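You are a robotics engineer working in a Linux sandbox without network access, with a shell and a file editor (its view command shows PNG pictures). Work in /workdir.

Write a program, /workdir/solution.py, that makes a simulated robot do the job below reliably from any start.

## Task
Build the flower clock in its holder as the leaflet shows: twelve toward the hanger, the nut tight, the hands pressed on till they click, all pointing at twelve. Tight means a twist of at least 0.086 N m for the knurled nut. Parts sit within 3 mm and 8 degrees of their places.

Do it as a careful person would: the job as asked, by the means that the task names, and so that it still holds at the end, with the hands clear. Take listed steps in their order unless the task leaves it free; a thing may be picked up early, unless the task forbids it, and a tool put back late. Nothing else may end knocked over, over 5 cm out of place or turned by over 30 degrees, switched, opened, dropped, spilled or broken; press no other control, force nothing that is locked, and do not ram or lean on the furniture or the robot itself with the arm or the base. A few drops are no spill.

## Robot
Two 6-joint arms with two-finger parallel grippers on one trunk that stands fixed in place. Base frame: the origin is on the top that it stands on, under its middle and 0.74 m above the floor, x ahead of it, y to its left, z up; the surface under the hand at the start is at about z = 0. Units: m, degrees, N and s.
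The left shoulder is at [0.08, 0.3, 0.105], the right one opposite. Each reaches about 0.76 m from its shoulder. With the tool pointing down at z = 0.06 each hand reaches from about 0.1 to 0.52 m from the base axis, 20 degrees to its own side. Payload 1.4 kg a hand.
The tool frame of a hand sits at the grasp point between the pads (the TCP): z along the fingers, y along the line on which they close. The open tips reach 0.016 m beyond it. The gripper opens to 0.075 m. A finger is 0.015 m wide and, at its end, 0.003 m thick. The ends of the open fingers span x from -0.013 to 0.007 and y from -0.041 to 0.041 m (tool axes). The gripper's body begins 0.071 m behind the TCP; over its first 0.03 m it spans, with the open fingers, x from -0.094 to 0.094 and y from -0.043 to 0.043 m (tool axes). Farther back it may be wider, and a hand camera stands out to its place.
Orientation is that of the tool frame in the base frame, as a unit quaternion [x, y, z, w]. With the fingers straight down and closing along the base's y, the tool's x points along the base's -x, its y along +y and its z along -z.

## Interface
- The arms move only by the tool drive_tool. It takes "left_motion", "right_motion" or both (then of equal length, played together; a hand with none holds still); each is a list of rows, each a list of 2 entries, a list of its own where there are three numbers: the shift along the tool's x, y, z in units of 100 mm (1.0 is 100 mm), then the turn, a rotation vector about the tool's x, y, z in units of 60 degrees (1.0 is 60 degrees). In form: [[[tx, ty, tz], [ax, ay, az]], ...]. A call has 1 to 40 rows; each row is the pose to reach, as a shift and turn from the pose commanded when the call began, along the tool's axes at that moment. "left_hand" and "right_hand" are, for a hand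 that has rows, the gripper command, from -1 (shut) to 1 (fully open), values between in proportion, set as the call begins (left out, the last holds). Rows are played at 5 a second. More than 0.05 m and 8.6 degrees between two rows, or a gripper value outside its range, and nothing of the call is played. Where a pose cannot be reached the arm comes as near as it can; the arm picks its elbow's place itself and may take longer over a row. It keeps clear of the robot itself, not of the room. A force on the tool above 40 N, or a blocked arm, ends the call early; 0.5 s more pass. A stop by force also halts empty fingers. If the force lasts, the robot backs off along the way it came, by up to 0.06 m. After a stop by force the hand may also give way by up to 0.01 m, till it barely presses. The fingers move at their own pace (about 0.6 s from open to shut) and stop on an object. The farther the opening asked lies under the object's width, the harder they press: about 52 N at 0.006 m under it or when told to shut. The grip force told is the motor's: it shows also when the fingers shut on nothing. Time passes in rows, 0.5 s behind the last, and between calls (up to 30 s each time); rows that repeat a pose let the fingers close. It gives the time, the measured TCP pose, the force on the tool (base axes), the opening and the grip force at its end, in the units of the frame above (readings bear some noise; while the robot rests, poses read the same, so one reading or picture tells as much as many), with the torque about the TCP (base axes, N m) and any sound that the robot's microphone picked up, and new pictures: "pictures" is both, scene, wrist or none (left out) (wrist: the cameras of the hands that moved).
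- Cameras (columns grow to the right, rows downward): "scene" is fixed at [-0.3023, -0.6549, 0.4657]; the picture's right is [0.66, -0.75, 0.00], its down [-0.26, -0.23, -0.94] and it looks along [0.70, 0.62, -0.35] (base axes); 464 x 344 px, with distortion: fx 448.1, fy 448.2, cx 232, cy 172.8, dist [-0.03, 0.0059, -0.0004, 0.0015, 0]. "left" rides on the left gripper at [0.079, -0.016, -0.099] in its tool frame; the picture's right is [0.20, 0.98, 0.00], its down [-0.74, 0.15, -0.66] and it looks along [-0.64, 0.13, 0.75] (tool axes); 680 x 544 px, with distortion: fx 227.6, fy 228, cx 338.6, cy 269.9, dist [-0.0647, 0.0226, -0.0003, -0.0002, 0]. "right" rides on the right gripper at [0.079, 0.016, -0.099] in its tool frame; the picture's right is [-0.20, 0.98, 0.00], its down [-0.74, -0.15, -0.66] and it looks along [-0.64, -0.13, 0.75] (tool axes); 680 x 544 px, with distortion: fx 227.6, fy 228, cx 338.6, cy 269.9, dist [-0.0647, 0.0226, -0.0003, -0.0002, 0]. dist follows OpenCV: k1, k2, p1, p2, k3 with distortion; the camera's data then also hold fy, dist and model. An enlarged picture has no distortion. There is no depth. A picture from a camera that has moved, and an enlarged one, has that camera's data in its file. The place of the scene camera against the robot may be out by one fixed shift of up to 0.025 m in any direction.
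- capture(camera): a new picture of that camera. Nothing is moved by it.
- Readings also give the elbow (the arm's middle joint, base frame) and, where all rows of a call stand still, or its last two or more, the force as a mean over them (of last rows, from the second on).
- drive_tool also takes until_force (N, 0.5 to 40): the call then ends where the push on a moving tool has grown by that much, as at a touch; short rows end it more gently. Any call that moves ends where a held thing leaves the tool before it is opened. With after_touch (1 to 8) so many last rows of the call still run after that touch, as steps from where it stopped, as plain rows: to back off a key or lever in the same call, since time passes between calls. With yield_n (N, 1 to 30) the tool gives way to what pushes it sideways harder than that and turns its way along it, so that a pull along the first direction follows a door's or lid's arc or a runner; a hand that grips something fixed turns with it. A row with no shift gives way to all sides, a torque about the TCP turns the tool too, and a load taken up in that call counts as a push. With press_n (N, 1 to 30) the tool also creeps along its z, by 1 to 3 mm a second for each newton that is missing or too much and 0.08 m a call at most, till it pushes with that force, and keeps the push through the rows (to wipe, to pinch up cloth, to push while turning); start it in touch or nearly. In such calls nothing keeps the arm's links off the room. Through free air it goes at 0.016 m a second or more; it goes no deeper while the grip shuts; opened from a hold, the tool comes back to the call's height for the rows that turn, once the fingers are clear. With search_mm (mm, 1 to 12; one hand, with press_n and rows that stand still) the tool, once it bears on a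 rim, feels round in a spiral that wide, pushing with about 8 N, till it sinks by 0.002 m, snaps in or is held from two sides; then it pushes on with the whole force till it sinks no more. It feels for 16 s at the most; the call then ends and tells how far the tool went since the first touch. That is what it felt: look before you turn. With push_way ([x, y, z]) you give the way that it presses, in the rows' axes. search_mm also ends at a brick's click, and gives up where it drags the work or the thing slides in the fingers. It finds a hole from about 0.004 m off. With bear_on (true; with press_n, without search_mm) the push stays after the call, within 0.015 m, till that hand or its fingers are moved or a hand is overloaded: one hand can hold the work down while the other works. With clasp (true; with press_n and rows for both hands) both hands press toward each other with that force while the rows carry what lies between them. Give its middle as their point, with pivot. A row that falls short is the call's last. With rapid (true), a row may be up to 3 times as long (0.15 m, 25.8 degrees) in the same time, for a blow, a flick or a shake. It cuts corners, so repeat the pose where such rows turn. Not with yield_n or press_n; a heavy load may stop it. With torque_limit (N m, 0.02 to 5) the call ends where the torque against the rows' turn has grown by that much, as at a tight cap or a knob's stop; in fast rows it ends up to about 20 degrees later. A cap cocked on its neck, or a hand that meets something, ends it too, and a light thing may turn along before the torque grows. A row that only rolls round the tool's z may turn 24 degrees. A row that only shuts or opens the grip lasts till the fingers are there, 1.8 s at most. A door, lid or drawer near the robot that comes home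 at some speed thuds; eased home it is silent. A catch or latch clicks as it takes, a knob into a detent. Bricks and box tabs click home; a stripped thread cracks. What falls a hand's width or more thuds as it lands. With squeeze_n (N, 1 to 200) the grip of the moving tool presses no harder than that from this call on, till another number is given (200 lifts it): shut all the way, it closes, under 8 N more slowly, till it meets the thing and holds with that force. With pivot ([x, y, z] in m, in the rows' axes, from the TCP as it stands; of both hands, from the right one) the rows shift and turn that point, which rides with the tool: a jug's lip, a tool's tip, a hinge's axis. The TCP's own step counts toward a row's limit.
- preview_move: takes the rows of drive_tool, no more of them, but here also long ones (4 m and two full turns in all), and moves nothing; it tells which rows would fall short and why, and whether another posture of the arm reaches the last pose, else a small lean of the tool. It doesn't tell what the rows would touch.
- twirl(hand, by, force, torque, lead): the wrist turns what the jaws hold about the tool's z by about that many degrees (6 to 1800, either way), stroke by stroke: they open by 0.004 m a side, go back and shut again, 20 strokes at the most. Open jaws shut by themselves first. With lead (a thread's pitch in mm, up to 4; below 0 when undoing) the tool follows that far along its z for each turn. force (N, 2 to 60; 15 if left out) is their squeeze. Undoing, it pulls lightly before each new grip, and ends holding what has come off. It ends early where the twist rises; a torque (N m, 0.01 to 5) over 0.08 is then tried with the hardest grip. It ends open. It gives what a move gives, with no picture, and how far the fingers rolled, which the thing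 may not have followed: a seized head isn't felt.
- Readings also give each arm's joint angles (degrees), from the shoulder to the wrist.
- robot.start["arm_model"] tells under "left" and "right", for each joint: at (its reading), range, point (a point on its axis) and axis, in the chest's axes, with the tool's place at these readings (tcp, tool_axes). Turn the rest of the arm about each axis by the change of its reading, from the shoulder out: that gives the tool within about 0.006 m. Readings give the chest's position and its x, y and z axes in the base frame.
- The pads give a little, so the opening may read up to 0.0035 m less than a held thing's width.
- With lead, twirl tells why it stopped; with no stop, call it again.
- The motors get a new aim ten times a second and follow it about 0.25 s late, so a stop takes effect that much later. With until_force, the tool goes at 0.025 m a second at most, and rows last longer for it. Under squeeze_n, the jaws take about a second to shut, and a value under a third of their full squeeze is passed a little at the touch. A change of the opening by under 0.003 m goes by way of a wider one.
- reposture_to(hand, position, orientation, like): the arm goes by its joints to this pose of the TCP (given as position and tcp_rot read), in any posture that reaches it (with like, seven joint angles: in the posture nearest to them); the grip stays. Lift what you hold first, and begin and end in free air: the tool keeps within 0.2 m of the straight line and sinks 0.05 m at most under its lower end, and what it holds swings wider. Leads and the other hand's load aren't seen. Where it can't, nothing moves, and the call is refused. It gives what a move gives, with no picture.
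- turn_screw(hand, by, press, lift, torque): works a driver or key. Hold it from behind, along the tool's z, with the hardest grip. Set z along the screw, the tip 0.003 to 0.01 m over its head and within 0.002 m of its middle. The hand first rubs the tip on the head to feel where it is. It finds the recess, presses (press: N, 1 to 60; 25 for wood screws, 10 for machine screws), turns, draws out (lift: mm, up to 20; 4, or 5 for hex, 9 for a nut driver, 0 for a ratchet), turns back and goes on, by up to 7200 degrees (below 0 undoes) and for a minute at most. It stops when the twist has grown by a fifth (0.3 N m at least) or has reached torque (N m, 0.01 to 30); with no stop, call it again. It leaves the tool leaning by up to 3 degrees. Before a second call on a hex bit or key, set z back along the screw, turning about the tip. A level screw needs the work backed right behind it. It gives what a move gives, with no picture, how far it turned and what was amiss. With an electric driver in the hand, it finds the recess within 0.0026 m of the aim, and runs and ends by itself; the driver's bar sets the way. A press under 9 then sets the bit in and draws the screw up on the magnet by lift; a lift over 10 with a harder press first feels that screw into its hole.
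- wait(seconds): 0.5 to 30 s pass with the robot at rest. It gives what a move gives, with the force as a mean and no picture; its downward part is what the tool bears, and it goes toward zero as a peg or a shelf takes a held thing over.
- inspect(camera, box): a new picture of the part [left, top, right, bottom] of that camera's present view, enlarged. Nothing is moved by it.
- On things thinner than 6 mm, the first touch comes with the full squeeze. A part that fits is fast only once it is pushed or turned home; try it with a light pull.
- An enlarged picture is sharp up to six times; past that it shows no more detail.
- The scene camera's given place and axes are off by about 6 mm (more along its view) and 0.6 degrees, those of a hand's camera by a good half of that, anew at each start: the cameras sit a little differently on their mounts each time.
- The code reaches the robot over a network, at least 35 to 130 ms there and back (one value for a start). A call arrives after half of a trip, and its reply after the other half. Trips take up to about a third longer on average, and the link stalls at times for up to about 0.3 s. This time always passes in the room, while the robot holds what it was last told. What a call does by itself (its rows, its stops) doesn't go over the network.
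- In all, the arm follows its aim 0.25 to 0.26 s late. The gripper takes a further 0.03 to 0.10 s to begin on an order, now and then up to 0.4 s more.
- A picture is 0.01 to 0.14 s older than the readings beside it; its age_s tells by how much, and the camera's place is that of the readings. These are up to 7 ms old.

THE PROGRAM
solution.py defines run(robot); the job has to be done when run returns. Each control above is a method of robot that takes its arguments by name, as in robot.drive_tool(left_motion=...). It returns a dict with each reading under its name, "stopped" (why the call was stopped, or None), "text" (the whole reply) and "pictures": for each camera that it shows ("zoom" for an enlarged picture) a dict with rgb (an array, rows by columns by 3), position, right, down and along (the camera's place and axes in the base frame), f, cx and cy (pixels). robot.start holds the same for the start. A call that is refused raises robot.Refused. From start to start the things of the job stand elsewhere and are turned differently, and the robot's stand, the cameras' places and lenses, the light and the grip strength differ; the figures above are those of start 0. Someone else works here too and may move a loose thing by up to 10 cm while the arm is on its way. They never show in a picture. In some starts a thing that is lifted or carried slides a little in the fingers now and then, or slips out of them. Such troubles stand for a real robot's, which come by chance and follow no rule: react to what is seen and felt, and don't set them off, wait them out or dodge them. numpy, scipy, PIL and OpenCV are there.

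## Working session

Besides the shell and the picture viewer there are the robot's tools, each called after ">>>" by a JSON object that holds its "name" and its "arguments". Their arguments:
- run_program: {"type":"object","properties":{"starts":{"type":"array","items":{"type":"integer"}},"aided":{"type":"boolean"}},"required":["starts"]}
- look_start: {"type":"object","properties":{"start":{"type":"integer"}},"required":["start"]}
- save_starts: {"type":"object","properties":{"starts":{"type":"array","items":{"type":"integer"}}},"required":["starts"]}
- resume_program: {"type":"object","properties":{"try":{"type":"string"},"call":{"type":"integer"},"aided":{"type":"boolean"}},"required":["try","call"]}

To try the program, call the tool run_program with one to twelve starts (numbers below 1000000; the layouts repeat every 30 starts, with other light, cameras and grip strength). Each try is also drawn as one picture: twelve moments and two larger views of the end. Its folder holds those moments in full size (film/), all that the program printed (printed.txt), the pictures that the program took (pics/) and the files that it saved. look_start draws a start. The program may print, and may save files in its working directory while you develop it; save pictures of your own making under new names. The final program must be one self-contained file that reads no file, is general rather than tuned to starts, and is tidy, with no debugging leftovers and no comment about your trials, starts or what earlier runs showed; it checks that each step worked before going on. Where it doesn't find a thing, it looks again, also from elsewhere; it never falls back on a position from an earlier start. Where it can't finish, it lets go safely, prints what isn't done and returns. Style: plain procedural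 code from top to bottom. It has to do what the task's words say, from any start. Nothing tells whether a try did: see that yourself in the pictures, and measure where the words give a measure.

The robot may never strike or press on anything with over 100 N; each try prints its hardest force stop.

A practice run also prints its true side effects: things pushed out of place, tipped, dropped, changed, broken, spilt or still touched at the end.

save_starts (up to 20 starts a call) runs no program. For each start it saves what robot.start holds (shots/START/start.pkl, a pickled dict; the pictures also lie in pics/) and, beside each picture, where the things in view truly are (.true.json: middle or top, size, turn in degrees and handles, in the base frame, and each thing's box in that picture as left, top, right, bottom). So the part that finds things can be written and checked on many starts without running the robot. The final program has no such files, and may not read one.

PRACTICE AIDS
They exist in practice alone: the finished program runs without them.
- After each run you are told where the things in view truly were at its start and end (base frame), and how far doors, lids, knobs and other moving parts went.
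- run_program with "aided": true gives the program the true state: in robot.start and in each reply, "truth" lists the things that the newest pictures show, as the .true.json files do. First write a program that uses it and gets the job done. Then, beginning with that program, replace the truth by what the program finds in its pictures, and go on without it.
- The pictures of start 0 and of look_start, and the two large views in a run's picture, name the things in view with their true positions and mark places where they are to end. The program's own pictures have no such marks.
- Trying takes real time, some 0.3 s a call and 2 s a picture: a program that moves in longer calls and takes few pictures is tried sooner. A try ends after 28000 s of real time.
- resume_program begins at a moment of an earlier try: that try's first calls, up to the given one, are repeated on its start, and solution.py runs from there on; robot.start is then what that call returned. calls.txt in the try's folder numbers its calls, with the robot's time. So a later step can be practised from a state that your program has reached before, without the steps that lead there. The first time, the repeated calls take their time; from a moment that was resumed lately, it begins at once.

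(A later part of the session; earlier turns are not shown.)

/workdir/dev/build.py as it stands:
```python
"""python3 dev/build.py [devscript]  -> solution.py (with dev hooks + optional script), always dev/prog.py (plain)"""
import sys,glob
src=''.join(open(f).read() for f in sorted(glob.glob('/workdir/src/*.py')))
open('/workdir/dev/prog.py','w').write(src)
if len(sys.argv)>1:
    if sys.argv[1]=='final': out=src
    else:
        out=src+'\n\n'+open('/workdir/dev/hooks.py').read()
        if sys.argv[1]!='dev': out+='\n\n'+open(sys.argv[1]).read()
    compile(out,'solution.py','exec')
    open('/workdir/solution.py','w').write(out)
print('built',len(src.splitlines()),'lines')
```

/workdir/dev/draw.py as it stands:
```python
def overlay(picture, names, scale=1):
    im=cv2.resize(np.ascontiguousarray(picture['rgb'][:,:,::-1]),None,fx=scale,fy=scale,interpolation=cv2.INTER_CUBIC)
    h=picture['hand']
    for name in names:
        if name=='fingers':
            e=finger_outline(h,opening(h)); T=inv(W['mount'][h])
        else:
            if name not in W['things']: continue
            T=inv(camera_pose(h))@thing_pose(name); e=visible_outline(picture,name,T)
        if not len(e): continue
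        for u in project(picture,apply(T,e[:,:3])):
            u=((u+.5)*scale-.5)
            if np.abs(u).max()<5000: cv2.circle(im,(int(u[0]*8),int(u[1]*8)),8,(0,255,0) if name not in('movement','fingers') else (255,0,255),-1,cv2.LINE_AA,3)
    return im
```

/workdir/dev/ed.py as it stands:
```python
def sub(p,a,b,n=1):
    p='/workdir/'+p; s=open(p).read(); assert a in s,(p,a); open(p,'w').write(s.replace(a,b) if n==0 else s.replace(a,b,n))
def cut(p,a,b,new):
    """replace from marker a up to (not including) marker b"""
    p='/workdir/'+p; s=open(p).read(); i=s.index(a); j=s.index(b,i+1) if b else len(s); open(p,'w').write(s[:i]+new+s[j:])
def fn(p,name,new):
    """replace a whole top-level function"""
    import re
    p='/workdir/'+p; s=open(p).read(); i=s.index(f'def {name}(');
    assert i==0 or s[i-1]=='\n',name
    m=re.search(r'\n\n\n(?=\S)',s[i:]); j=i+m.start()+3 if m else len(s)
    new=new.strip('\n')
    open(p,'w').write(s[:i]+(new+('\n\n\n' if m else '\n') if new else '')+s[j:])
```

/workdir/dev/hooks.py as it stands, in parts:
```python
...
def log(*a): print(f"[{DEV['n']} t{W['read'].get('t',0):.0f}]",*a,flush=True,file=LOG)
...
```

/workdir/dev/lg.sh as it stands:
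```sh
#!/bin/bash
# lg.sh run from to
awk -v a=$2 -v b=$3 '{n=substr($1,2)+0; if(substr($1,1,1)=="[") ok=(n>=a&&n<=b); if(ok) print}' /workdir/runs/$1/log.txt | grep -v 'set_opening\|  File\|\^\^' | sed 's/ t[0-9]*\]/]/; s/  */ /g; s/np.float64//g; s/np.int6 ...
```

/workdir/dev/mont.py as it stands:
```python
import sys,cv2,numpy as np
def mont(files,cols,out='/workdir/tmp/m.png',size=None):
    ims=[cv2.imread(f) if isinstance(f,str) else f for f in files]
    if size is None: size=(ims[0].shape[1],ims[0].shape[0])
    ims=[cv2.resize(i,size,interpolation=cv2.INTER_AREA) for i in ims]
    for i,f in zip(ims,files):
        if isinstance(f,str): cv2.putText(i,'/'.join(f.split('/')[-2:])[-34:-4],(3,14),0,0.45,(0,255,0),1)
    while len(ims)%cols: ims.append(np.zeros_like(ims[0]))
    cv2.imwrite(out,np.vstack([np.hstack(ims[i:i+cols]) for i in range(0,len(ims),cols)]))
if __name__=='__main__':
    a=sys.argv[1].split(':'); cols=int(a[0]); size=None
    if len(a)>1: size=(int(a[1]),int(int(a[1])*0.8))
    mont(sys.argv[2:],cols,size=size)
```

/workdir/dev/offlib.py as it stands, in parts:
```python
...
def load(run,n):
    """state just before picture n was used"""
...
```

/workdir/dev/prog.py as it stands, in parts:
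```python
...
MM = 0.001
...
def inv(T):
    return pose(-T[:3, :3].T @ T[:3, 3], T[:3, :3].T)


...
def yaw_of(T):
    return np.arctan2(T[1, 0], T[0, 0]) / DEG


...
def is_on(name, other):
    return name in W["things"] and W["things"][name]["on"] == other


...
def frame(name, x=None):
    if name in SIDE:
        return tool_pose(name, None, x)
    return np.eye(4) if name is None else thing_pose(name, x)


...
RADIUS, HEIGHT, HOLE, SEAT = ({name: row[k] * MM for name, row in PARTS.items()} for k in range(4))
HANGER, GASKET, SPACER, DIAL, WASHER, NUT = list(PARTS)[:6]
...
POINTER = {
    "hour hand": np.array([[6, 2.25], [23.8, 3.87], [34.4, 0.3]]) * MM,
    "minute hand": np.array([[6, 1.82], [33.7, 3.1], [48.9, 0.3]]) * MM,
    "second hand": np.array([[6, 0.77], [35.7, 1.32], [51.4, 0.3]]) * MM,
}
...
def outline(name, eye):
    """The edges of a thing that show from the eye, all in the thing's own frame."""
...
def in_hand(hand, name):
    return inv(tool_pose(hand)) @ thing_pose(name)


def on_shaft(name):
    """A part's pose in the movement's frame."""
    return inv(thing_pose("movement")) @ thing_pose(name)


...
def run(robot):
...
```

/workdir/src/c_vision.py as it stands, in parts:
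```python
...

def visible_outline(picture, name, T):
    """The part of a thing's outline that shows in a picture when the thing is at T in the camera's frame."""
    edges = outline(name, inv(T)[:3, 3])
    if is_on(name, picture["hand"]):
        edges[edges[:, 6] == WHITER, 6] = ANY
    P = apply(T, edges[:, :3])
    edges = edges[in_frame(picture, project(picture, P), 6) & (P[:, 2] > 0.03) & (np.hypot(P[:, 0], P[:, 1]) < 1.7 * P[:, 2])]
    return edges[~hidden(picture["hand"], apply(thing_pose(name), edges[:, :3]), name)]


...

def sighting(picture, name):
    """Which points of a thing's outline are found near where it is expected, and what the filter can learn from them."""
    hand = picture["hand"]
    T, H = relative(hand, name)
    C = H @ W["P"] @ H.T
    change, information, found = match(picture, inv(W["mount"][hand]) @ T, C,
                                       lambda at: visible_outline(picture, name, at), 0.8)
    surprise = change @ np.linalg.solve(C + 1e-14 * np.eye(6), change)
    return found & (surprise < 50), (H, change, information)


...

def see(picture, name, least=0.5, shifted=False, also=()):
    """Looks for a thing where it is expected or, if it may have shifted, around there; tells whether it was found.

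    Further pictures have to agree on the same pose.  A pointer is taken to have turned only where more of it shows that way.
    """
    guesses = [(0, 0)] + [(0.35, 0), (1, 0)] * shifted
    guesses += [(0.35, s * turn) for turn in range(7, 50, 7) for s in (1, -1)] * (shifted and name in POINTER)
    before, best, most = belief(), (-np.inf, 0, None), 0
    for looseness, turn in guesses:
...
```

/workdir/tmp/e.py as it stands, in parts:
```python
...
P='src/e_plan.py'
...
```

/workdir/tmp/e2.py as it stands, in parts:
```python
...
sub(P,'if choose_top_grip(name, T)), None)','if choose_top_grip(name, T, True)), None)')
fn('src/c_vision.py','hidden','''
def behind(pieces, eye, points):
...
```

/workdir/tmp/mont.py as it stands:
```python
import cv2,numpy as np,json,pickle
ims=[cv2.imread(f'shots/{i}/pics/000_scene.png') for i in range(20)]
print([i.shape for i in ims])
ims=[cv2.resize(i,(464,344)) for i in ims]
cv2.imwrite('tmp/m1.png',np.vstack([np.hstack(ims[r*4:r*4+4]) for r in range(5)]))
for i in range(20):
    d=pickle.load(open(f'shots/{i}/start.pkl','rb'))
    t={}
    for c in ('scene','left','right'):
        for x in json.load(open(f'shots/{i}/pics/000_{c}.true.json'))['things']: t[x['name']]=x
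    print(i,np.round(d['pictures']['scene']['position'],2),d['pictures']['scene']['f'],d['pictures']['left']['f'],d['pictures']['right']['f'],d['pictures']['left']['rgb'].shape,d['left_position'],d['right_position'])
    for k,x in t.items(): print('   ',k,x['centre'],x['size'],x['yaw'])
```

```bash
cd /workdir; for r in runs/02[012]_*; do echo -n "$(basename $r): "; grep "choose_top_grip .* hand (" $r/log.txt | sed 's/.*choose_top_grip //; s/ hand (. calls) -> */:/; s/right/R/; s/left/L/; s/ lean//; s/ yaw/\//; s/ *$//; s/ [a-z]* xyz.*//' | tr '\n' ' '; echo; done; sed -n 120,202p src/b_shapes.py; cat src/d_motion.py
```

```text
020_start72: hour:R10/0 minute:R10/0 minute:R15/0 minute:R10/0 second:R10/0 second:R10/0 
021_start102: hour:R10/0 minute:R10/0 second:R10/0 
021_start103: hour:R10/0 minute:R10/0 second:R10/0 
021_start105: hour:R10/0 minute:R10/0 second:R10/0 
021_start106: hour:L10/0 minute:R20/0 second:R20/0 
021_start107: hour:R30/0 minute:R30/0 second:R30/0 
021_start90: hour:R5/0 minute:R10/0 second:R10/0 
021_start92: hour:R20/0 minute:R20/0 second:R20/0 second:L10/0 
021_start93: hour:R25/0 minute:R25/0 second:R25/0 
021_start95: hour:L10/0 minute:L20/0 minute:L10/0 
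021_start96: hour:R15/-12 minute:R10/12 second:R15/0 
021_start98: hour:R15/0 minute:R15/0 second:R15/0 
021_start99: 
022_start100: hour:R15/0 minute:R15/0 second:R15/-12 
022_start101: hour:R25/0 minute:R30/0 minute:L10/0 second:R30/0 
022_start104: hour:R25/0 minute:R25/0 second:R25/0 
022_start108: hour:R25/0 minute:R25/0 second:R25/0 
022_start109: hour:R10/0 minute:R10/0 second:R10/0 
022_start122: hour:R20/0 minute:R20/0 second:R20/0 
022_start125: hour:L10/0 minute:L20/0 second:L45/0 
022_start129: hour:L15/0 minute:L35/0 minute:L35/0 second:R45/12 second:L0/12 second:L10/0 second:L10/0 
022_start91: hour:R10/0 minute:R10/0 second:R10/0 
022_start94: hour:R15/0 minute:R15/0 second:R15/0 
022_start97: hour:R10/0 minute:R10/0 second:R10/0 
022_start99: hour:L15/0 minute:L35/0 minute:L10/0 


def ring_points(radius, z, n, at=(0, 0)):
    return arc(radius, z, 0, 2 * np.pi, n, at)[:, :3]


def slab_outline(size, foot, eye, n, upright=False, lower=True):
    x, y, top = size
    corners = [(x, y), (-x, y), (-x, -y), (x, -y)]
    facing = [eye[1] > y, eye[0] < -x, eye[1] < -y, eye[0] > x]
    parts = []
    for i in range(4):
        a, b = corners[i], corners[(i + 1) % 4]
        if lower or not facing[i]:
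            z = foot if facing[i] else top
            parts.append(line((*a, z), (*b, z), n))
        if upright and facing[i] != facing[i - 1]:
            parts.append(line((*a, top), (*a, foot), n // 2, 0.15) if facing[i] else line((*a, foot), (*a, top), n // 2, 0.15))
    return np.vstack(parts)


def flanks(radius, low, high, eye, n):
    """The two upright lines that bound a cylinder as seen from the eye."""
    toward = np.arctan2(eye[1], eye[0])
    half = np.arccos(min(radius / max(np.hypot(eye[0], eye[1]), 1e-6), 1))
    feet = [radius * np.array([np.cos(a), np.sin(a)]) for a in (toward + half, toward - half)]
    return np.vstack([line((*foot, low), (*foot, high), n, 0.1) for foot in feet])


def marked(points, inside=ANY):
    """Adds how the inside of an outline, which runs anticlockwise, differs from the outside."""
    return np.c_[points, np.full(len(points), inside)]


def outline(name, eye):
    """The edges of a thing that show from the eye, all in the thing's own frame."""
    near = np.arctan2(eye[1], eye[0])
    if name in ("dial board", "hands board"):
        return marked(slab_outline(BOARD, 0, eye, 40), BLUER)
    if name == "holder":
        block = slab_outline(BLOCK, PLATE[2], eye, 20, upright=True)
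        behind = eye + (block[:, :3] - eye) * ((eye[2] - PLATE[2]) / (eye[2] - block[:, 2]))[:, None]
        on_plate = np.abs(behind[:, :2]).max(1) < PLATE[0] - 3 * MM
        return np.vstack([marked(slab_outline(PLATE, 0, eye, 24), BLUER), marked(block[on_plate], WARMER)])
    if name == "movement":
        edges = [flanks(r, low + 0.5 * MM, top - MM, eye, n) for (r, low, top), n in zip(SHAFT, (14, 4, 4, 3))]
        edges += [arc(r, low, near - 1.1, near + 1.1, 7) for r, low, _ in SHAFT[1:3]]
        return marked(np.vstack(edges))
    radius, height = RADIUS[name], HEIGHT[name]
    if name == HANGER:
        edges = []
        for k, (x, y, r) in enumerate(HANGER_CORNERS):
            out, (u, v, s) = rz(90 * k + 90)[:, 0], HANGER_CORNERS[(k + 1) % 4]
            edges += [arc(r, 0, k * np.pi / 2, (k + 1) * np.pi / 2, 6, (x, y)),
                      line([x, y, 0] + r * out, [u, v, 0] + s * out, (14, 6, 14, 3)[k])]
        edges = np.vstack(edges)
        edges[:, 2] = height * (np.cross(edges[:, 3:], eye - edges[:, :3])[:, 2] > 0)
        holes = [arc(HOLE[name], height, 0, 2 * np.pi, 16), arc(HOLE[name], height, 0.7, 2 * np.pi - 0.7, 12, (0.038, 0))]
        return marked(np.vstack([edges, *holes]))
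    n, bevel = 60 if name == DIAL else 20, 0.35 * MM * (name in POINTER)
    edges = [arc(radius, bevel, near - 1.5, near + 1.5, n), arc(radius, height - bevel, near + 1.5, near + 2 * np.pi - 1.5, n)]
    if height > 4 * MM:
        edges.append(flanks(radius, 0.5 * MM, height - 0.5 * MM, eye, 4))
    if HOLE[name]:
        edges.append(arc(HOLE[name], height, 0, 2 * np.pi, 16))
    if name == DIAL:
        edges += [arc(1.8 * MM, height, 0, 2 * np.pi, 6, dot) for dot in DIAL_DOTS]
    if name not in POINTER:
        return marked(np.vstack(edges))
    shape = np.c_[POINTER[name], [POINTER_TOP / 2] * 3]
    edges[1] = edges[1][(edges[1][:, 0] < 0) | (np.abs(edges[1][:, 1]) > shape[0, 1] + MM)]
    sides = [line(a, b, 9, 0.1) for side in (shape * [1, -1, 1], shape[::-1]) for a, b in zip(side, side[1:])]
    return np.vstack([marked(np.vstack(edges)), marked(np.vstack(sides), WARMER if name == "second hand" else WHITER)])


def finger_outline(hand, width):
    edges = []
    for s in (1, -1):
        P = np.c_[FINGER[:, 0], s * (width / 2 + FINGER[:, 1]), FINGER[:, 2]]
        edges += [line(P[a], P[b], n, margin) for a, b, n, margin in
                  [(0, 1, 3, 0.3), (1, 2, 14, 0.1), (2, 3, 14, 0.1), (0, 4, 6, 0.2), (4, 5, 10, 0.1), (5, 6, 8, 0.1)]]
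    return marked(np.vstack(edges))


# ---------------------------------------------------------------- moving the arms

SHOULDER = 1
SHOULDER_STIFFNESS = 1.4  # N m for a degree
SMALLEST_STEP = np.array([0.1, 0.2, 0.2, 0.12, 0.1, 0.15])  # what a sticking joint can be moved by


def start_arms():
    W["command"] = {hand: read_joints(hand) for hand in SIDE}
    W["drag"] = {hand: np.array([0.4, 1.0, 0.55, 0.7, 0.7, 0.85]) for hand in SIDE}


def grip_command(width):
    return float(np.clip(2 * width / FULL_OPENING - 1, -1, 1))


def as_rows(hand, path):
    """The robot's rows for joint angles; a turn counts on past 180 degrees."""
    back, rows, turn = inv(forward(hand, W["command"][hand])), [], np.zeros(3)
    for q in path:
        step = to_vector(back @ forward(hand, q))
        other_way = step[3:] * (1 - 2 * np.pi / max(np.linalg.norm(step[3:]), 1e-9))
        turn = min(step[3:], other_way, key=lambda t: np.linalg.norm(t - turn))
        rows.append([(step[:3] * 10).tolist(), (turn / DEG / 60).tolist()])
    return {hand + "_motion": rows}


def held_by(hand):
    return next((name for name, thing in W["things"].items() if thing["on"] == hand), None)


def open_for(name):
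    return 0.02 if name == DIAL else 2 * RADIUS[name] + 0.014


def holds(hand, name):
    """Whether the fingers stand as far apart as the part is wide."""
    return abs(opening(hand) - (0 if name == DIAL else 2 * RADIUS[name] - MM)) < 3.5 * MM


def lose(name, why, hand=None):
    """Gives up what was thought of a part's place, and opens the hand that should have held it."""
    W["last place"][name] = thing_pose(name)[:3, 3]
    del W["things"][name]
    if hand:
        set_opening(hand, open_for(name))
    raise Mishap(f"the {name} {why}")


def play(hand, path, width=None, **options):
    """Commands joint angles row by row; gives why the robot stopped early, or None."""
    if width is not None:
        options[hand + "_hand"] = grip_command(width)
    for first in range(0, len(path), 40):
        piece = path[first:first + 40]
        reply = call("drive_tool", **as_rows(hand, piece), **options)
        W["command"][hand] = np.array(piece[-1], float)
        stopped = reply["stopped"] or ("out of reach" if "out of reach" in reply["text"] else None)
        if stopped or "press_n" in options:
            regain(hand)
        load = held_by(hand)
        if load and (not holds(hand, load) or "left the tool" in str(stopped)):
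            lose(load, "slipped out of the fingers", hand)
        if stopped:
            return stopped
    return None


def allowed(hand, corners, objection="fall short"):
    """Whether the robot itself sees nothing against a way."""
    rows = in_rows(hand, corners, 0.04, 10)
    rows = [rows[i] for i in np.unique(np.linspace(0, len(rows) - 1, 40).round().astype(int))]
    try:
        return objection not in call("preview_move", **as_rows(hand, rows))["text"]
    except W["robot"].Refused:
        return False


def in_rows(hand, corners, step=0.03, turn=7.0):
    """Rows along straight lines in joint space, from the present command through the corners."""
    rows, q = [], W["command"][hand]
    for corner in corners:
        corner = np.clip(corner, LOW + 0.3, HIGH - 0.3)
        poses = [forward(hand, q + (corner - q) * t) for t in np.linspace(0, 1, 7)]
        hops = np.array([to_vector(inv(a) @ b) for a, b in zip(poses, poses[1:])])
        n = 6 * max(np.linalg.norm(hops[:, :3], axis=1).max() / step, np.linalg.norm(hops[:, 3:], axis=1).max() / DEG / turn)
        n = int(np.ceil(max(n, np.abs(corner - q).max() / 10, 1)))
        rows += [q + (corner - q) * (k + 1) / n for k in range(n)]
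        q = corner
    return rows


def stand(hand, rows=1, **options):
    return play(hand, [W["command"][hand]] * rows, **options)


def set_opening(hand, width, squeeze=200):
    stand(hand, 4 if squeeze == 200 else 7, width=width, squeeze_n=squeeze)


def regain(hand):
    """Sets the robot's command to where the arm is, so that both it and this program know it."""
    q = np.clip(read_joints(hand), LOW + 0.5, HIGH - 0.5)
    T = forward(hand, q)
    try:
        call("reposture_to", hand=hand, position=T[:3, 3].tolist(),
             orientation=Rotation.from_matrix(T[:3, :3]).as_quat().tolist(), like=np.insert(q, 2, 0).tolist())
    except W["robot"].Refused:
        if np.abs(W["command"][hand] - q).max() < 3:
            return
    W["command"][hand] = q


def glide(hand, corners, step=0.01, turn=None, **options):
    """Moves through joint readings, each joint's command running ahead by as much as its friction holds it back."""
    q, drag = read_joints(hand), W["drag"][hand]
    path = []
    for corner in corners:
        way = corner - q
        lead = np.where(np.abs(way) > SMALLEST_STEP, np.sign(way) * drag, 0)
        path += [q + lead] * (not path) + [corner + lead]
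        q = corner
    start = in_rows(hand, path[:1])
    before, W["command"][hand] = W["command"][hand], start[-1]
    rows = start + in_rows(hand, path[1:], step, turn or min(7.0, 400 * step))
    W["command"][hand] = before
    stopped = play(hand, rows + rows[-1:], **options)
    lag = (W["command"][hand] - read_joints(hand)) * np.sign(way)
    if not stopped:
        drag += 0.25 * np.where(np.abs(way) > 1, np.clip(lag, 0.2, 1.6) - drag, 0)
    return stopped


def needed_joints(hand, T):
    q = joints_for(hand, T)
    if joint_room(q) < -3:
        raise Unfinished(f"the {hand} arm can't reach where it has to go")
    return np.clip(q, LOW + 1, HIGH - 1)


def move(hand, T, step=0.008, **options):
    """A straight move of the tool to a true pose."""
    here = tool_pose(hand)
    way = to_vector(inv(here) @ T)
    n = int(max(np.linalg.norm(way[:3]) / 0.025, np.linalg.norm(way[3:]) / DEG / 12)) + 1
    corners = [joints_for(hand, here @ to_pose(way * (k + 1) / n)) for k in range(n - 1)]
    return glide(hand, [q for q in corners if joint_room(q) > 0] + [needed_joints(hand, T)], step, **options)


def point_jacobian(hand, q, point):
    """How a point on the tool shifts, and the tool turns, for one degree of each joint."""
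    T = forward(hand, q)
    columns = []
    for e in np.eye(6):
        moved = forward(hand, q + 0.01 * e)
        columns.append(np.r_[apply(moved, point) - apply(T, point), to_vector(moved @ inv(T))[3:]] / 0.01)
    return np.stack(columns, 1)


def fine_joints(hand, point):
    """The three joints that place a point best: the shoulder and the wrist while the tool points down."""
    if tool_pose(hand)[2, 2] < -0.5:
        return [SHOULDER, 3, 4]
    J = point_jacobian(hand, read_joints(hand), point)[:3]
    return max(([0, 2, 3], [0, 2, 4], [0, 3, 4], [2, 3, 4]), key=lambda joints: np.linalg.svd(J[:, joints])[1][-1])


def trim(hand, point, goal, across=0.3 * MM, up=1.0 * MM, tries=14):
    """Brings a point of the tool to a goal with a few joints, while friction holds the others still.

    The shoulder sticks hardest, so its smallest steps are made with short pulses.
    """
    joints, drag = fine_joints(hand, point), W["drag"][hand]
    pulse = 1.8 * drag[SHOULDER]
    for attempt in range(tries + 1):
        q = read_joints(hand)
        miss = goal - apply(tool_pose(hand, q), point)
        level, centred = abs(miss[2]) < up, np.hypot(miss[0], miss[1]) < across
        if level and centred or attempt == tries or np.linalg.norm(miss) > 0.025:
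            return level and centred
        J = point_jacobian(hand, q, point)[:3]
        used = [j for j in joints if j != SHOULDER or not level]
        rows = slice(0, len(used))
        way = np.zeros(6)
        way[used] = np.linalg.lstsq(J[rows][:, used], miss[rows], rcond=None)[0]
        way = np.clip(way, -3, 3)
        moving = np.abs(way) * np.linalg.norm(J, axis=0) > 0.5 * across
        ahead = (W["command"][hand] - q) * np.sign(way)
        lead = np.maximum(0.75 * drag + 0.9 * np.abs(way), np.minimum(ahead, 2 * drag) + 0.6 * np.abs(way) + 0.02)
        command = q + np.where(moving, np.sign(way) * lead, 0)
        if moving[SHOULDER] and abs(way[SHOULDER]) < 0.6:
            command[SHOULDER] = q[SHOULDER]
            kick = command + np.eye(6)[SHOULDER] * np.sign(way[SHOULDER]) * (pulse + 1.2 * abs(way[SHOULDER]))
            play(hand, np.clip([kick, command], LOW + 0.3, HIGH - 0.3))
            gone = (read_joints(hand) - q)[SHOULDER] / way[SHOULDER]
            pulse = np.clip(pulse + (0.17 if gone < 0.3 else -0.2 if gone > 1.5 else 0), 1, 3.2)
        else:
            play(hand, in_rows(hand, [command]))


def ease(hand):
    """Takes the strain off the joints without moving them."""
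    play(hand, in_rows(hand, [read_joints(hand)]))


def sink(hand, point, height, push=3.0):
    """Lowers a point of the tool to a height with the shoulder alone; False if it is held up before that."""
    drag, command = W["drag"][hand][SHOULDER], read_joints(hand)
    for _ in range(12):
        q = read_joints(hand)
        rate = -point_jacobian(hand, q, point)[2, SHOULDER]
        left = (apply(tool_pose(hand, q), point)[2] - height) / rate
        if left * rate < 0.4 * MM:
            return True
        ahead = W["command"][hand][SHOULDER] - q[SHOULDER]
        most = drag + 0.3 + push * rate / DEG / SHOULDER_STIFFNESS
        if ahead > most - 0.05:
            return False
        command[SHOULDER] = q[SHOULDER] + min(max(ahead, 0.8 * drag) + max(0.7 * left, 0.15), most)
        if play(hand, in_rows(hand, [command], 0.006)):
            return False
    return False


def wiggle(hand, point, size):
    """Leads a point of the tool round a widening spiral, while the shoulder keeps its push."""
    q = read_joints(hand)
    joints = [j for j in fine_joints(hand, point) if j != SHOULDER]
    steps = np.linalg.inv(point_jacobian(hand, q, point)[:len(joints), joints])[:, :2]
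    q[SHOULDER] = W["command"][hand][SHOULDER]
    rows = np.tile(q, (25, 1))
    for k, a in enumerate(np.arange(24) * 45 + 20):
        out, onward = (steps @ rz(a)[:2, :2]).T
        rows[k, joints] += size * (k + 1) / 24 * out + 0.85 * W["drag"][hand][joints] * np.sign(onward)
    play(hand, np.clip(rows, LOW + 0.3, HIGH - 0.3))


def swung_up(hand, q, rise):
    """Joint readings at which the shoulder alone has raised the tool."""
    return q + np.eye(6)[SHOULDER] * rise / point_jacobian(hand, q, np.zeros(3))[2, SHOULDER]


def over(hand, T, rise):
    """Joint readings straight above a pose, or else where the shoulder swings the tool up from it."""
    q = joints_for(hand, lifted(T, rise))
    return q if joint_room(q) > 1 else swung_up(hand, needed_joints(hand, T), rise)


def lift(hand, rise, step=0.008):
    if joint_room(joints_for(hand, lifted(tool_pose(hand), rise))) > 1:
        move(hand, lifted(tool_pose(hand), rise), step)
    else:
        glide(hand, [swung_up(hand, read_joints(hand), rise)], step)
```

```bash
cd /workdir; bash dev/lg.sh 022_start129 740 812 170 | head -70
```

```text
[740] joint second hand True 13/0 30/31 36/67 17
[740] pic 740 l x4.6 nut-31 hour-20 minu-22
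[740] study_shaft second hand -> True seco xyz[-9.09 -8.47 98.67] yaw4.4 tilt4.2 inhand[ 7.14 -0.11 21.38] spin-8 w11.2
[740] choose_top_grip second hand -> L lean0 yaw12 seco xyz[-9.09 -8.47 98.67] yaw4.4 tilt4.2 inhand[ 7.14 -0.11 21.38] spin-8 w11.2
[740] free_spot R second hand -> seco xyz[-9.09 -8.47 98.67] yaw4.4 tilt4.2 inhand[ 7.14 -0.11 21.38] spin-8 w11.2
[744] travel R -> seco xyz[-114.56 -2.48 24.72] yaw59.4 tilt0.3 inhand[ 7.14 -0.11 21.38] spin-8 w11.1
[746] pic 745 r x1.0 H-44 dB-49 dial-53
[746] move R -> miss[-1.26 -0.8 1.32] rot[-0.06 -0.01 -0.1 ] seco xyz[-116.19 -1.01 6.26] yaw60.2 tilt0.0 inhand[ 7.14 -0.11 21.38] spin-8 w11.1
[748] sink R -> True dz0.2 lag[ 0.02 1.15 -0.14 0.28 0.03 -0.03] seco xyz[-116.49 -2.36 -2.9 ] yaw60.1 tilt0.8 inhand[ 7.14 -0.11 21.38] spin-8 w11.1
[751] move R -> miss[ 0.09 -2.75 -5.74] rot[0.01 0.85 0.05] 
[751] lift R -> 
[751] set_down R second hand (11 calls) -> 
[751] choose_top_grip second hand -> L lean10 yaw0 
[755] travel R -> 
[759] travel L -> 
[761] pic 760 l x1.0 H+56 dial-34 seco+64
[761] pic 761 l x4.2 seco+61/62/79/93
[761] study L second hand -> True 
[762] move L -> miss[-5.25 2.48 -0.54] rot[-1.57 0.67 0.14] 
[764] pic 763 l x1.0 H+73 dB+64 dial-23 seco+87
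[764] pic 764 l x3.8 seco+97
[764] study L second hand -> True 
[765] move L -> miss[-7.28 3.22 4.13] rot[-1.68 0.79 -0.17] 
[766] pic 766 l x3.8 seco+60/96
[766] study L second hand -> True 
[774] trim L -> False miss[-6.71 3.72 5.21] 
[778] move L -> miss[-0.76 0.03 2.69] rot[ 0.13 -0.05 0.04] 
[778] lift L -> 
[778] MISHAP second hand was missed by the fingers
[778] TRUTH second hand: c[259. 207. 3.] z[0.0, 0.006] yaw-43.0 tilt0 
[782] watch L -> True 
[784] pic 783 l x1.0 H+68 hB-49 dial+65
[784] pic 784 l x5.5 seco-15 seco-36
[784] find_near L second hand -> False 
[785] pic 785 l x5.3 seco-19 seco-14
[785] find_near L second hand -> False 
[786] pic 786 l x5.4 seco-14 seco-16
[786] find_near L second hand -> False 
[786] find_loose second hand -> False 
[789] travel L -> 
[792] watch R -> True 
[794] pic 793 r x1.0 H+87 dB+63 hB-42 dial-55
[794] pic 794 r x5.8 seco-42
[794] find_near R second hand movement -> False 
[795] pic 795 r x4.0 seco+94
[795] find_near R second hand -> True 
[795] find_loose second hand -> True 
[795] search second hand (17 calls) -> 
[795] choose_top_grip second hand -> L lean10 yaw0 
[798] travel R -> 
[802] travel L -> 
[804] pic 803 l x1.0 H+69 dB-14 dial-37 seco+94
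[804] pic 804 l x4.2 seco+95
[804] study L second hand -> True 
[805] move L -> miss[-1.06 0.02 -0.88] rot[-0.06 0.31 0.21] 
[807] pic 806 l x1.0 H+87 dB+84 dial-29 seco+96
[807] pic 807 l x3.8 seco+92
[807] study L second hand -> True 
[808] move L -> miss[-2.02 0.65 1.36] rot[-0.43 0.1 -0.22] 
[809] pic 809 l x3.7 seco+99
[809] study L second hand -> True 
```

```bash
cd /workdir; R=runs/022_start129; rm -f tmp/m.png; python3 dev/mont.py 3:600 $R/v0745.jpg $R/v0760.jpg $R/v0761.jpg $R/v0763.jpg $R/v0764.jpg $R/v0766.jpg; grep -n "^\[76[1-9]\|^\[77[0-8]" $R/plays.txt | cut -c1-260 | head -30; grep -A12 "side effects\|Side effects" $R/*.txt | head -20
```

```text
(no output)
```

View /workdir/tmp/m.png

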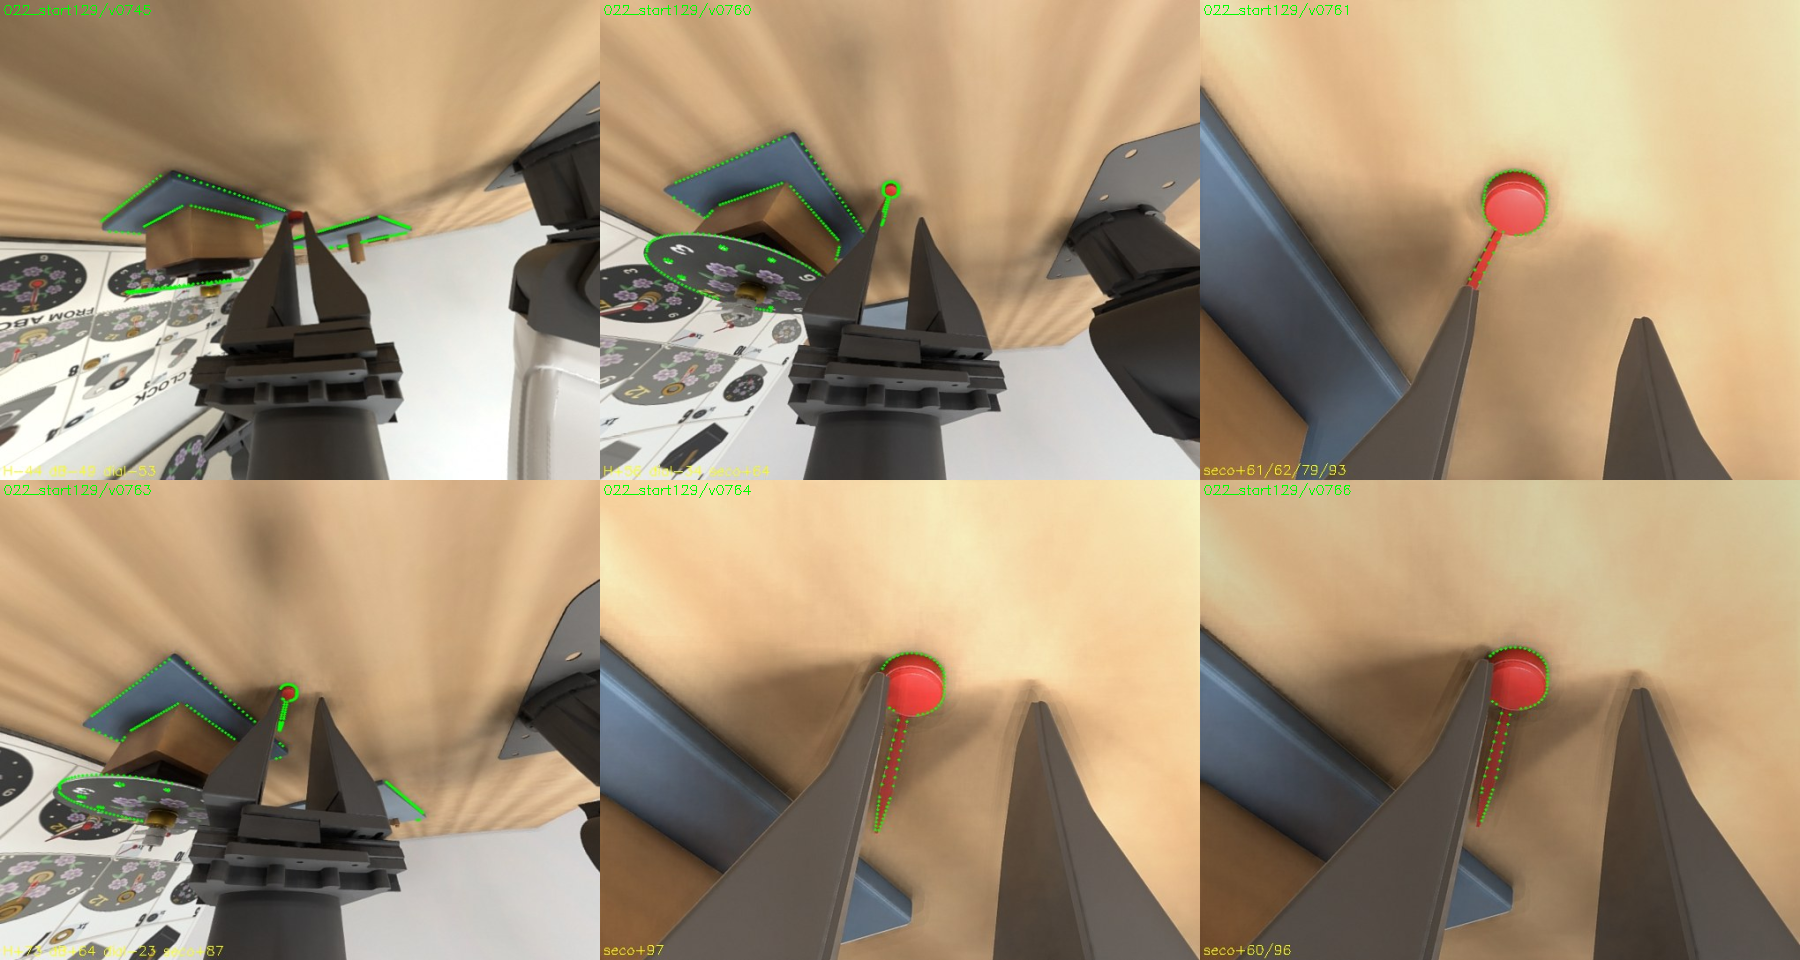

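```bash
cd /workdir; cat dev/offlib.py; cat dev/t_joint.py; cat dev/hooks.py; cat dev/s2.py; cat dev/s3.py
```

```text
import sys,pickle,time,glob; sys.path.insert(0,'/workdir/dev')
exec(open('/workdir/dev/prog.py').read()); exec(open('/workdir/dev/draw.py').read())
from mont import mont
np.set_printoptions(precision=2,suppress=True,linewidth=200)
U=np.r_[[1000]*3,[57.296]*3]
def load(run,n):
    """state just before picture n was used"""
    if W.get('_run')!=run:
        W.clear(); W['_run']=run; W['lens']={}
        for f in sorted(glob.glob(f'/workdir/runs/{run}/p*.pkl')):
            p=pickle.load(open(f,'rb'))
            if abs(p['zoom']-1)<1e-6: W['lens'][p['hand']]=p
            if len(W['lens'])==2: break
        W['read']=p['state']['read']; W['heard']=''; W['taken']=set(); W['last place']={}
        start_filter([*FIXTURES,*PARTS]); start_arms()
    p=pickle.load(open(f'/workdir/runs/{run}/p{n:04d}.pkl','rb')); st=p['state']
    W['read']=st['read']; W['x']=st['x'].copy(); W['P']=st['P'].astype(float); W['things']={k:dict(v) for k,v in st['things'].items()}; W['mount']=dict(st['mount'])
    return prepared(p['hand'],p)
def pics(run): return [int(f[-8:-4]) for f in sorted(glob.glob(f'/workdir/runs/{run}/p*.pkl'))]
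def rect(p,T,o,ex,ey,w,h,res,grid=1):
    a,b=np.meshgrid(np.arange(w[0],w[1],res),np.arange(h[1],h[0],-res))
    P=(np.array(o)+a[...,None]*np.array(ex)+b[...,None]*np.array(ey))/1000
    u=project(p,apply(inv(camera_pose(p['hand']))@T,P)).astype(np.float32); im=cv2.remap(p['rgb'],u[...,0],u[...,1],cv2.INTER_CUBIC)[:,:,::-1].copy()
    if grid:
        for v in np.arange(np.ceil(h[0]/grid)*grid,h[1],grid):
            y=int(round((h[1]-v)/res)); big=round(v/grid)%5==0; cv2.line(im,(0,y),(14 if big else 6,y),(0,255,0),1)
            if big: cv2.putText(im,f'{v:g}',(16,y+4),0,.4,(0,255,0),1)
        for v in np.arange(np.ceil(w[0]/grid)*grid,w[1],grid):
            x=int(round((v-w[0])/res)); big=round(v/grid)%5==0; H=im.shape[0]; cv2.line(im,(x,H),(x,H-(14 if big else 6)),(0,255,0),1)
            if big: cv2.putText(im,f'{v:g}',(x-8,H-17),0,.4,(0,255,0),1)
    return im
from offlib import *
run=sys.argv[1]; name=sys.argv[2]
_s=sighting; SH=[]
def sighting(p,n):
    r=_s(p,n); SH.append(f'{r[0].mean()*100:.0f}'); return r
for n in map(int,sys.argv[3:]):
    b=load(run,n+2); a=load(run,n); t0=time.time()
    for p in (a,b):
        for o in (NUT,*POINTER,'movement'):
            if o=='movement' or o!=name and is_on(o,'movement'): see(p,o)
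    SH.clear(); ok=see(a,name,shifted=True,also=[b]); T=on_shaft(name)
    print(n,ok,SH[:6],len(SH),T[:3,3]*1000,f'yaw{yaw_of(T):.1f} tilt{tilt_of(T):.1f}',in_hand(a['hand'],name)[:3,3]*1000,f'{time.time()-t0:.1f}s')
# ======== development hooks ========
import pickle, time, os, re, traceback
np.set_printoptions(precision=2,suppress=True,linewidth=220)
exec(open('/workdir/dev/draw.py').read())
DEV={'n':0,'pic':None,'names':[],'k':0,'stage':'','t0':time.time(),'truth':{},'data':[]}
U=np.r_[[1000]*3,[57.296]*3]
LOG=open('log.txt','a')
def log(*a): print(f"[{DEV['n']} t{W['read'].get('t',0):.0f}]",*a,flush=True,file=LOG)
_call=call
def call(control,**k):
    r=_call(control,**k); DEV['n']+=1
    for t in r.get('truth',[]) or []: DEV['truth'][t['name']]=t
    txt=r.get('text',''); W['heard']=W.get('heard','')+''.join(l[6:] for l in txt.splitlines() if l.startswith('heard'))
    extra=[l for l in txt.splitlines() if re.search('sound|hear|click|thud|crack|reach|stop|short|clear',l,re.I)]
    if (extra and extra!=['every row is in reach']) or r.get('stopped'): log('CALL',control,[e[:110] for e in extra] or r.get('stopped'))
    return r
def flush_pic():
    p=DEV['pic']
    if p is not None and DEV['names']:
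        im=DEV['im']; cv2.putText(im,' '.join(DEV['names']),(3,538),0,.5,(0,255,255),1)
        cv2.imwrite(f"v{DEV['picn']:04d}.jpg",im,[1,88]); log('  pic',DEV['picn'],p['hand'][0],f"x{p['zoom']:.1f}",' '.join(DEV['names']))
    DEV['pic']=None; DEV['names']=[]
_prepared=prepared
def prepared(hand,picture):
    flush_pic(); p=_prepared(hand,picture); DEV['pic']=p; DEV['picn']=DEV['n']; DEV['drawn']=[]
    p['state']=dict(read={k:v for k,v in W['read'].items() if k not in('pictures','text')},x=W['x'].copy(),P=W['P'].astype(np.float64).copy() if DEV.get('keep') else None,things={k:dict(v) for k,v in W['things'].items()},mount=dict(W['mount']))
    if DEV.get('keep'):
        pickle.dump({k:v for k,v in p.items() if k!='image'},open(f"p{DEV['n']:04d}.pkl",'wb'))
    return p
_sighting=sighting
def sighting(picture,name):
    r=_sighting(picture,name); DEV["shares"].append(r[0].mean()); return r
_see=see
def see(picture,name,*a,**k):
    DEV['shares']=[]; ok=_see(picture,name,*a,**k); sh=DEV['shares']
    if k.get('also'):
        log('  joint',name,ok,' '.join(f'{a*100:.0f}/{b*100:.0f}' for a,b in list(zip(sh[::2],sh[1::2]))[:3]),len(sh)//2)
        cv2.imwrite(f"j{DEV['n']:04d}.jpg",np.hstack([overlay(p,[name]) for p in (picture,*k['also'])]),[1,85])
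    elif (max(sh)>0 or name in PARTS) and picture is DEV['pic']:
        DEV['names'].append(f"{SHORT(name)}{'+' if ok else '-'}"+'/'.join(f'{s*100:.0f}' for s in (sh if len(sh)<5 else sh[:3]+[max(sh[3:])]))); DEV['drawn'].append(name)
        DEV['im']=overlay(picture,DEV['drawn'])
    return ok
def SHORT(n): return {'dial board':'dB','hands board':'hB','holder':'H','movement':'M'}.get(n) or (n.split()[0 if n in POINTER else 1][:4])
def rel(name,to='movement'):
    T=inv(thing_pose(to))@thing_pose(name); return f"xyz{T[:3,3]*1000} yaw{yaw_of(T):.1f} tilt{tilt_of(T):.1f}"
def status():
    out=[]
    for h in SIDE:
        n=held_by(h)
        if n: out.append(f"{SHORT(n)} {rel(n)} inhand{in_hand(h,n)[:3,3]*1000} spin{np.degrees(np.arcsin(in_hand(h,n)[1,0])):.0f} w{opening(h)*1000:.1f}")
    return ' '.join(out)
def traced(fn,show=lambda a,r:''):
    def f(*a,**k):
        n0=DEV['n']; r=fn(*a,**k); flush_pic()
        log(fn.__name__,*[x for x in a if isinstance(x,str)],f"({DEV['n']-n0} calls)",'->',r if isinstance(r,(bool,np.bool_,str,tuple,float,np.floating)) and 'array' not in str(r) else '',show(a,r),status()); return r
    f.__name__=fn.__name__
    return f
trim=traced(trim,lambda a,r:f"miss{(apply(tool_pose(a[0]),a[1])-a[2])*1000}")
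move=traced(move,lambda a,r:f"miss{(tool_pose(a[0])[:3,3]-a[1][:3,3])*1000} rot{to_vector(inv(a[1])@tool_pose(a[0]))[3:]/DEG}")
sink=traced(sink,lambda a,r:f"dz{(apply(tool_pose(a[0]),a[1])[2]-a[2])*1000:.1f} lag{W['command'][a[0]]-read_joints(a[0])}")
choose_top_grip=traced(choose_top_grip,lambda a,r:r and f"{r[0]} lean{180-tilt_of(r[1]):.0f} yaw{wrap(yaw_of(r[1])+180):.0f}")
choose_turner=traced(choose_turner,lambda a,r:r)
for _n in 'travel lift nut_height choose_side_grip best_placing_ find_loose find_near study_dial find_fixture set_opening study study_shaft search dial_turn nut_stroke swing turn_dial wiggle free_spot set_down'.split():
    if _n in globals(): globals()[_n]=traced(globals()[_n])
let_go=traced(let_go,lambda a,r:rel(a[1]) if a[1] in W['things'] else '')
def checkpoint(tag):
    import json
    flush_pic(); call('wait',seconds=0.5); S={k:v for k,v in W.items() if k!='robot'}
    pickle.dump((S,DEV['n']),open(f'ck_{tag}.pkl','wb')); log('=== CHECKPOINT',tag,'call',DEV['n'],f"real {time.time()-DEV['t0']:.0f}s")
    json.dump([W['read']['t'],list(map(float,W['read']['left_position'])),list(map(float,W['read']['right_position']))],open(f'ck_{tag}.json','w'))
    print(f"{tag}@{DEV['n']}",end=' ')
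def restore(robot,path=None):
    import json,glob
    if path is None:
        r=robot.start; d=lambda v:abs(v[0]-r['t'])*0.001+np.abs(np.array(v[1])-r['left_position']).max()+np.abs(np.array(v[2])-r['right_position']).max()
        path=min(glob.glob('/workdir/runs/*/ck_*.json'),key=lambda f:d(json.load(open(f))))[:-4]+'pkl'
    S,n=pickle.load(open(path,'rb')); W.clear(); W.update(S); W['robot']=robot; DEV['n']=n; W.setdefault('clicked',None)
    if 'left_position' in robot.start:
        log('restored',path,'drift',*[ (np.array(robot.start[h+'_position'])-W['read'][h+'_position'])*1000 for h in SIDE]); W['read']=robot.start
    return os.path.basename(path)[3:-4]
def guarded(f):
    try: f()
    except Exception as e: flush_pic(); traceback.print_exc(file=LOG); print('EXC',repr(e))
    flush_pic(); LOG.flush()

def tr(*names):
    out=[]
    for n in names:
        t=DEV['truth'].get(n)
        if t: out.append(f"{n}: c{np.array(t['centre'])*1000} z{t['foot_top_z']} yaw{t['yaw']} tilt{t['tilt']} "+str({k:v for k,v in t.items() if k not in('name','centre','size','yaw','tilt','foot_top_z','box')} or ''))
    log('   TRUTH',' | '.join(out))

_play=play
def play(hand,path,*a,**k):
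    q0=read_joints(hand); r=_play(hand,path,*a,**k)
    with open('plays.txt','a') as f: print(DEV['n'],hand,len(path),*np.round(np.r_[q0,read_joints(hand),W['command'][hand],W['read'][hand+'_ft_force'],W['read'][hand+'_moment']],3),file=f)
    return r

_lose=lose
def lose(name,why,hand=None):
    log('MISHAP',name,why); tr(name); _lose(name,why,hand)
_put_on=put_on
def put_on(name):
    W['heard']=''
    try: _put_on(name)
    finally: log('STEP',name,name in W['things'] and rel(name),repr(W['heard'])); tr(name)
    if name in (SPACER,NUT): checkpoint(SHORT(name))
_nut_stroke=nut_stroke
def nut_stroke(turner,*a):
    r=_nut_stroke(turner,*a); log('   STROKE',a,r,f"q6 {read_joints(turner['hand'])[5]:.0f}",rel(NUT)); tr(NUT,DIAL); return r
_screw_nut=screw_nut
def screw_nut():
    try: _screw_nut()
    finally: log('STEP screw',rel(NUT),rel(DIAL)); tr(NUT,DIAL)
    checkpoint('tight')
_let_go=let_go
def let_go(hand,name):
    _let_go(hand,name); tr(name)
_press_again=press_again
def press_again(name):
    log('PRESS_AGAIN',name,rel(name)); tr(name); _press_again(name); log('PUSHED',W['heard'],W['clicked'],rel(name)); tr(name)
watch=traced(watch)
_Unf=Unfinished.__init__
def _init(self,*a): log('UNFINISHED',*a); Exception.__init__(self,*a)
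Unfinished.__init__=_init
_run=run
def run(robot):
    DEV['keep']=True
    def job():
        _run(robot); log('END'); 
        tr(*POINTER,DIAL,HANGER)
        if all(sits(n,8) for n in POINTER) and W['clicked']: print('ALL SIT',[DEV['truth'][n]['yaw']+90 for n in (DIAL,*POINTER)])
    guarded(job)

_lose=lose
def lose(name,why,hand=None):
    log('MISHAP',name,why); tr(name); _lose(name,why,hand)
_put_on=put_on
def put_on(name):
    W['heard']=''
    try: _put_on(name)
    finally: log('STEP',name,name in W['things'] and rel(name),repr(W['heard'])); tr(name)
    if name in (SPACER,NUT): checkpoint(SHORT(name))
_nut_stroke=nut_stroke
def nut_stroke(turner,*a):
    r=_nut_stroke(turner,*a); log('   STROKE',a,r,f"q6 {read_joints(turner['hand'])[5]:.0f}",rel(NUT)); tr(NUT,DIAL); return r
_screw_nut=screw_nut
def screw_nut():
    try: _screw_nut()
    finally: log('STEP screw',rel(NUT),rel(DIAL)); tr(NUT,DIAL)
    checkpoint('tight')
_let_go=let_go
def let_go(hand,name):
    _let_go(hand,name); tr(name)
_push_home=push_home
def push_home(name):
    log('PUSH_HOME',name,rel(name)); tr(name); _push_home(name); log('PUSHED',W['heard'],W['clicked'],rel(name)); tr(name)
watch=traced(watch)
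_Unf=Unfinished.__init__
def _init(self,*a): log('UNFINISHED',*a); Exception.__init__(self,*a)
Unfinished.__init__=_init
_run=run
def run(robot):
    DEV['keep']=True
    def job():
        _run(robot); log('END'); 
        tr(*POINTER,DIAL,HANGER)
        if all(sits(n,8) for n in POINTER) and W['clicked']: print('ALL SIT',[DEV['truth'][n]['yaw']+90 for n in (DIAL,*POINTER)])
    guarded(job)

_press=press
def press(hand,point,height,pushes):
    if len(pushes)>2 or not DEV.get('tips'): _press(hand,point,height,pushes)
def run(robot):
    DEV['keep']=True; DEV['tips']=True; restore(robot)
    def job():
        for n in POINTER: put_on(n)
        for h in SIDE: park(h)
    guarded(job)
```

```bash
cd /workdir; mkdir -p bak/023pre && cp src/*.py bak/023pre/; python3 - <<'E'
import sys; sys.path.insert(0,'/workdir/dev')
from ed import *
p='src/c_vision.py'
sub(p,'''def visible_outline(picture, name, T):
    """The part of a thing's outline that shows in a picture when the thing is at T in the camera's frame."""
    edges = outline(name, inv(T)[:3, 3])
''','''def visible_outline(picture, name, T, beyond):
    """The part of a thing's outline, beyond a radius, that shows in a picture when the thing is at T in the camera's frame."""
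    edges = outline(name, inv(T)[:3, 3])
    edges = edges[np.hypot(edges[:, 0], edges[:, 1]) >= beyond]
''')
sub(p,'''def sighting(picture, name):''','''def sighting(picture, name, beyond=0.0):''')
sub(p,'''visible_outline(picture, name, at), 0.8)''','''visible_outline(picture, name, at, beyond), 0.8)''')
sub(p,'''def see(picture, name, least=0.5, shifted=False, also=()):''','''def pointer_shows(pictures, name):
    """Whether a clock hand's pointer, and not only its hub, is found where it is thought to be."""
    found = np.concatenate([sighting(picture, name, RADIUS[name] + MM)[0] for picture in pictures])
    return found.sum() > 10 and found.mean() > 0.6


def see(picture, name, least=0.5, shifted=False, also=()):''')
E
python3 dev/build.py final; cat > dev/t_point.py <<'E'
from offlib import *
import re,os
from multiprocessing import Pool
def one(run):
    out=[]; log=open(f'/workdir/runs/{run}/log.txt').read()
    for m in re.finditer(r'^\[(\d+) t\d+\]\s+joint (\w+ hand) (\w+)',log,re.M):
        n,name=int(m[1]),m[2]
        if not os.path.exists(f'/workdir/runs/{run}/p{n:04d}.pkl'): continue
        a=load(run,n-1)
        if a['zoom']<1.5: a=load(run,n-2)
        b=load(run,n); t0=time.time()
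        for o in (NUT,*POINTER,'movement'):
            if o=='movement' or o!=name and is_on(o,'movement'): see(b,o)
        ok=see(a,name,shifted=True,also=[b]); T=on_shaft(name)
        f=[sighting(p,name,RADIUS[name]+MM)[0] for p in (a,b)]
        out.append(f"{run[:3]}/{run[9:]} {n} {name[:4]} {int(ok)} z{T[2,3]*1000:.0f} yaw{yaw_of(T):.0f} spin{np.degrees(np.arcsin(in_hand(a['hand'],name)[1,0])):.0f} own{f[0].sum()}/{len(f[0])} help{f[1].sum()}/{len(f[1])} {time.time()-t0:.1f}s")
    return out
if __name__=='__main__':
    runs=[os.path.basename(r) for pat in sys.argv[1:] for r in sorted(glob.glob('/workdir/runs/'+pat))]
    with Pool(2) as P:
        for o in P.imap(one,runs): print('\n'.join(o),flush=True)
E
cd dev; time python3 t_point.py '022_*' > /workdir/tmp/point0.txt; wc -l /workdir/tmp/point0.txt; awk '{printf "%s | ", $0; if(NR%2==0) print ""}' /workdir/tmp/point0.txt | sed 's/022\///g' | cut -c1-140
```

```text
built 2286 lines
Still running in the background as job /tmp/bash_jobs.1000/05d296474cd4 (pid 9811).
```

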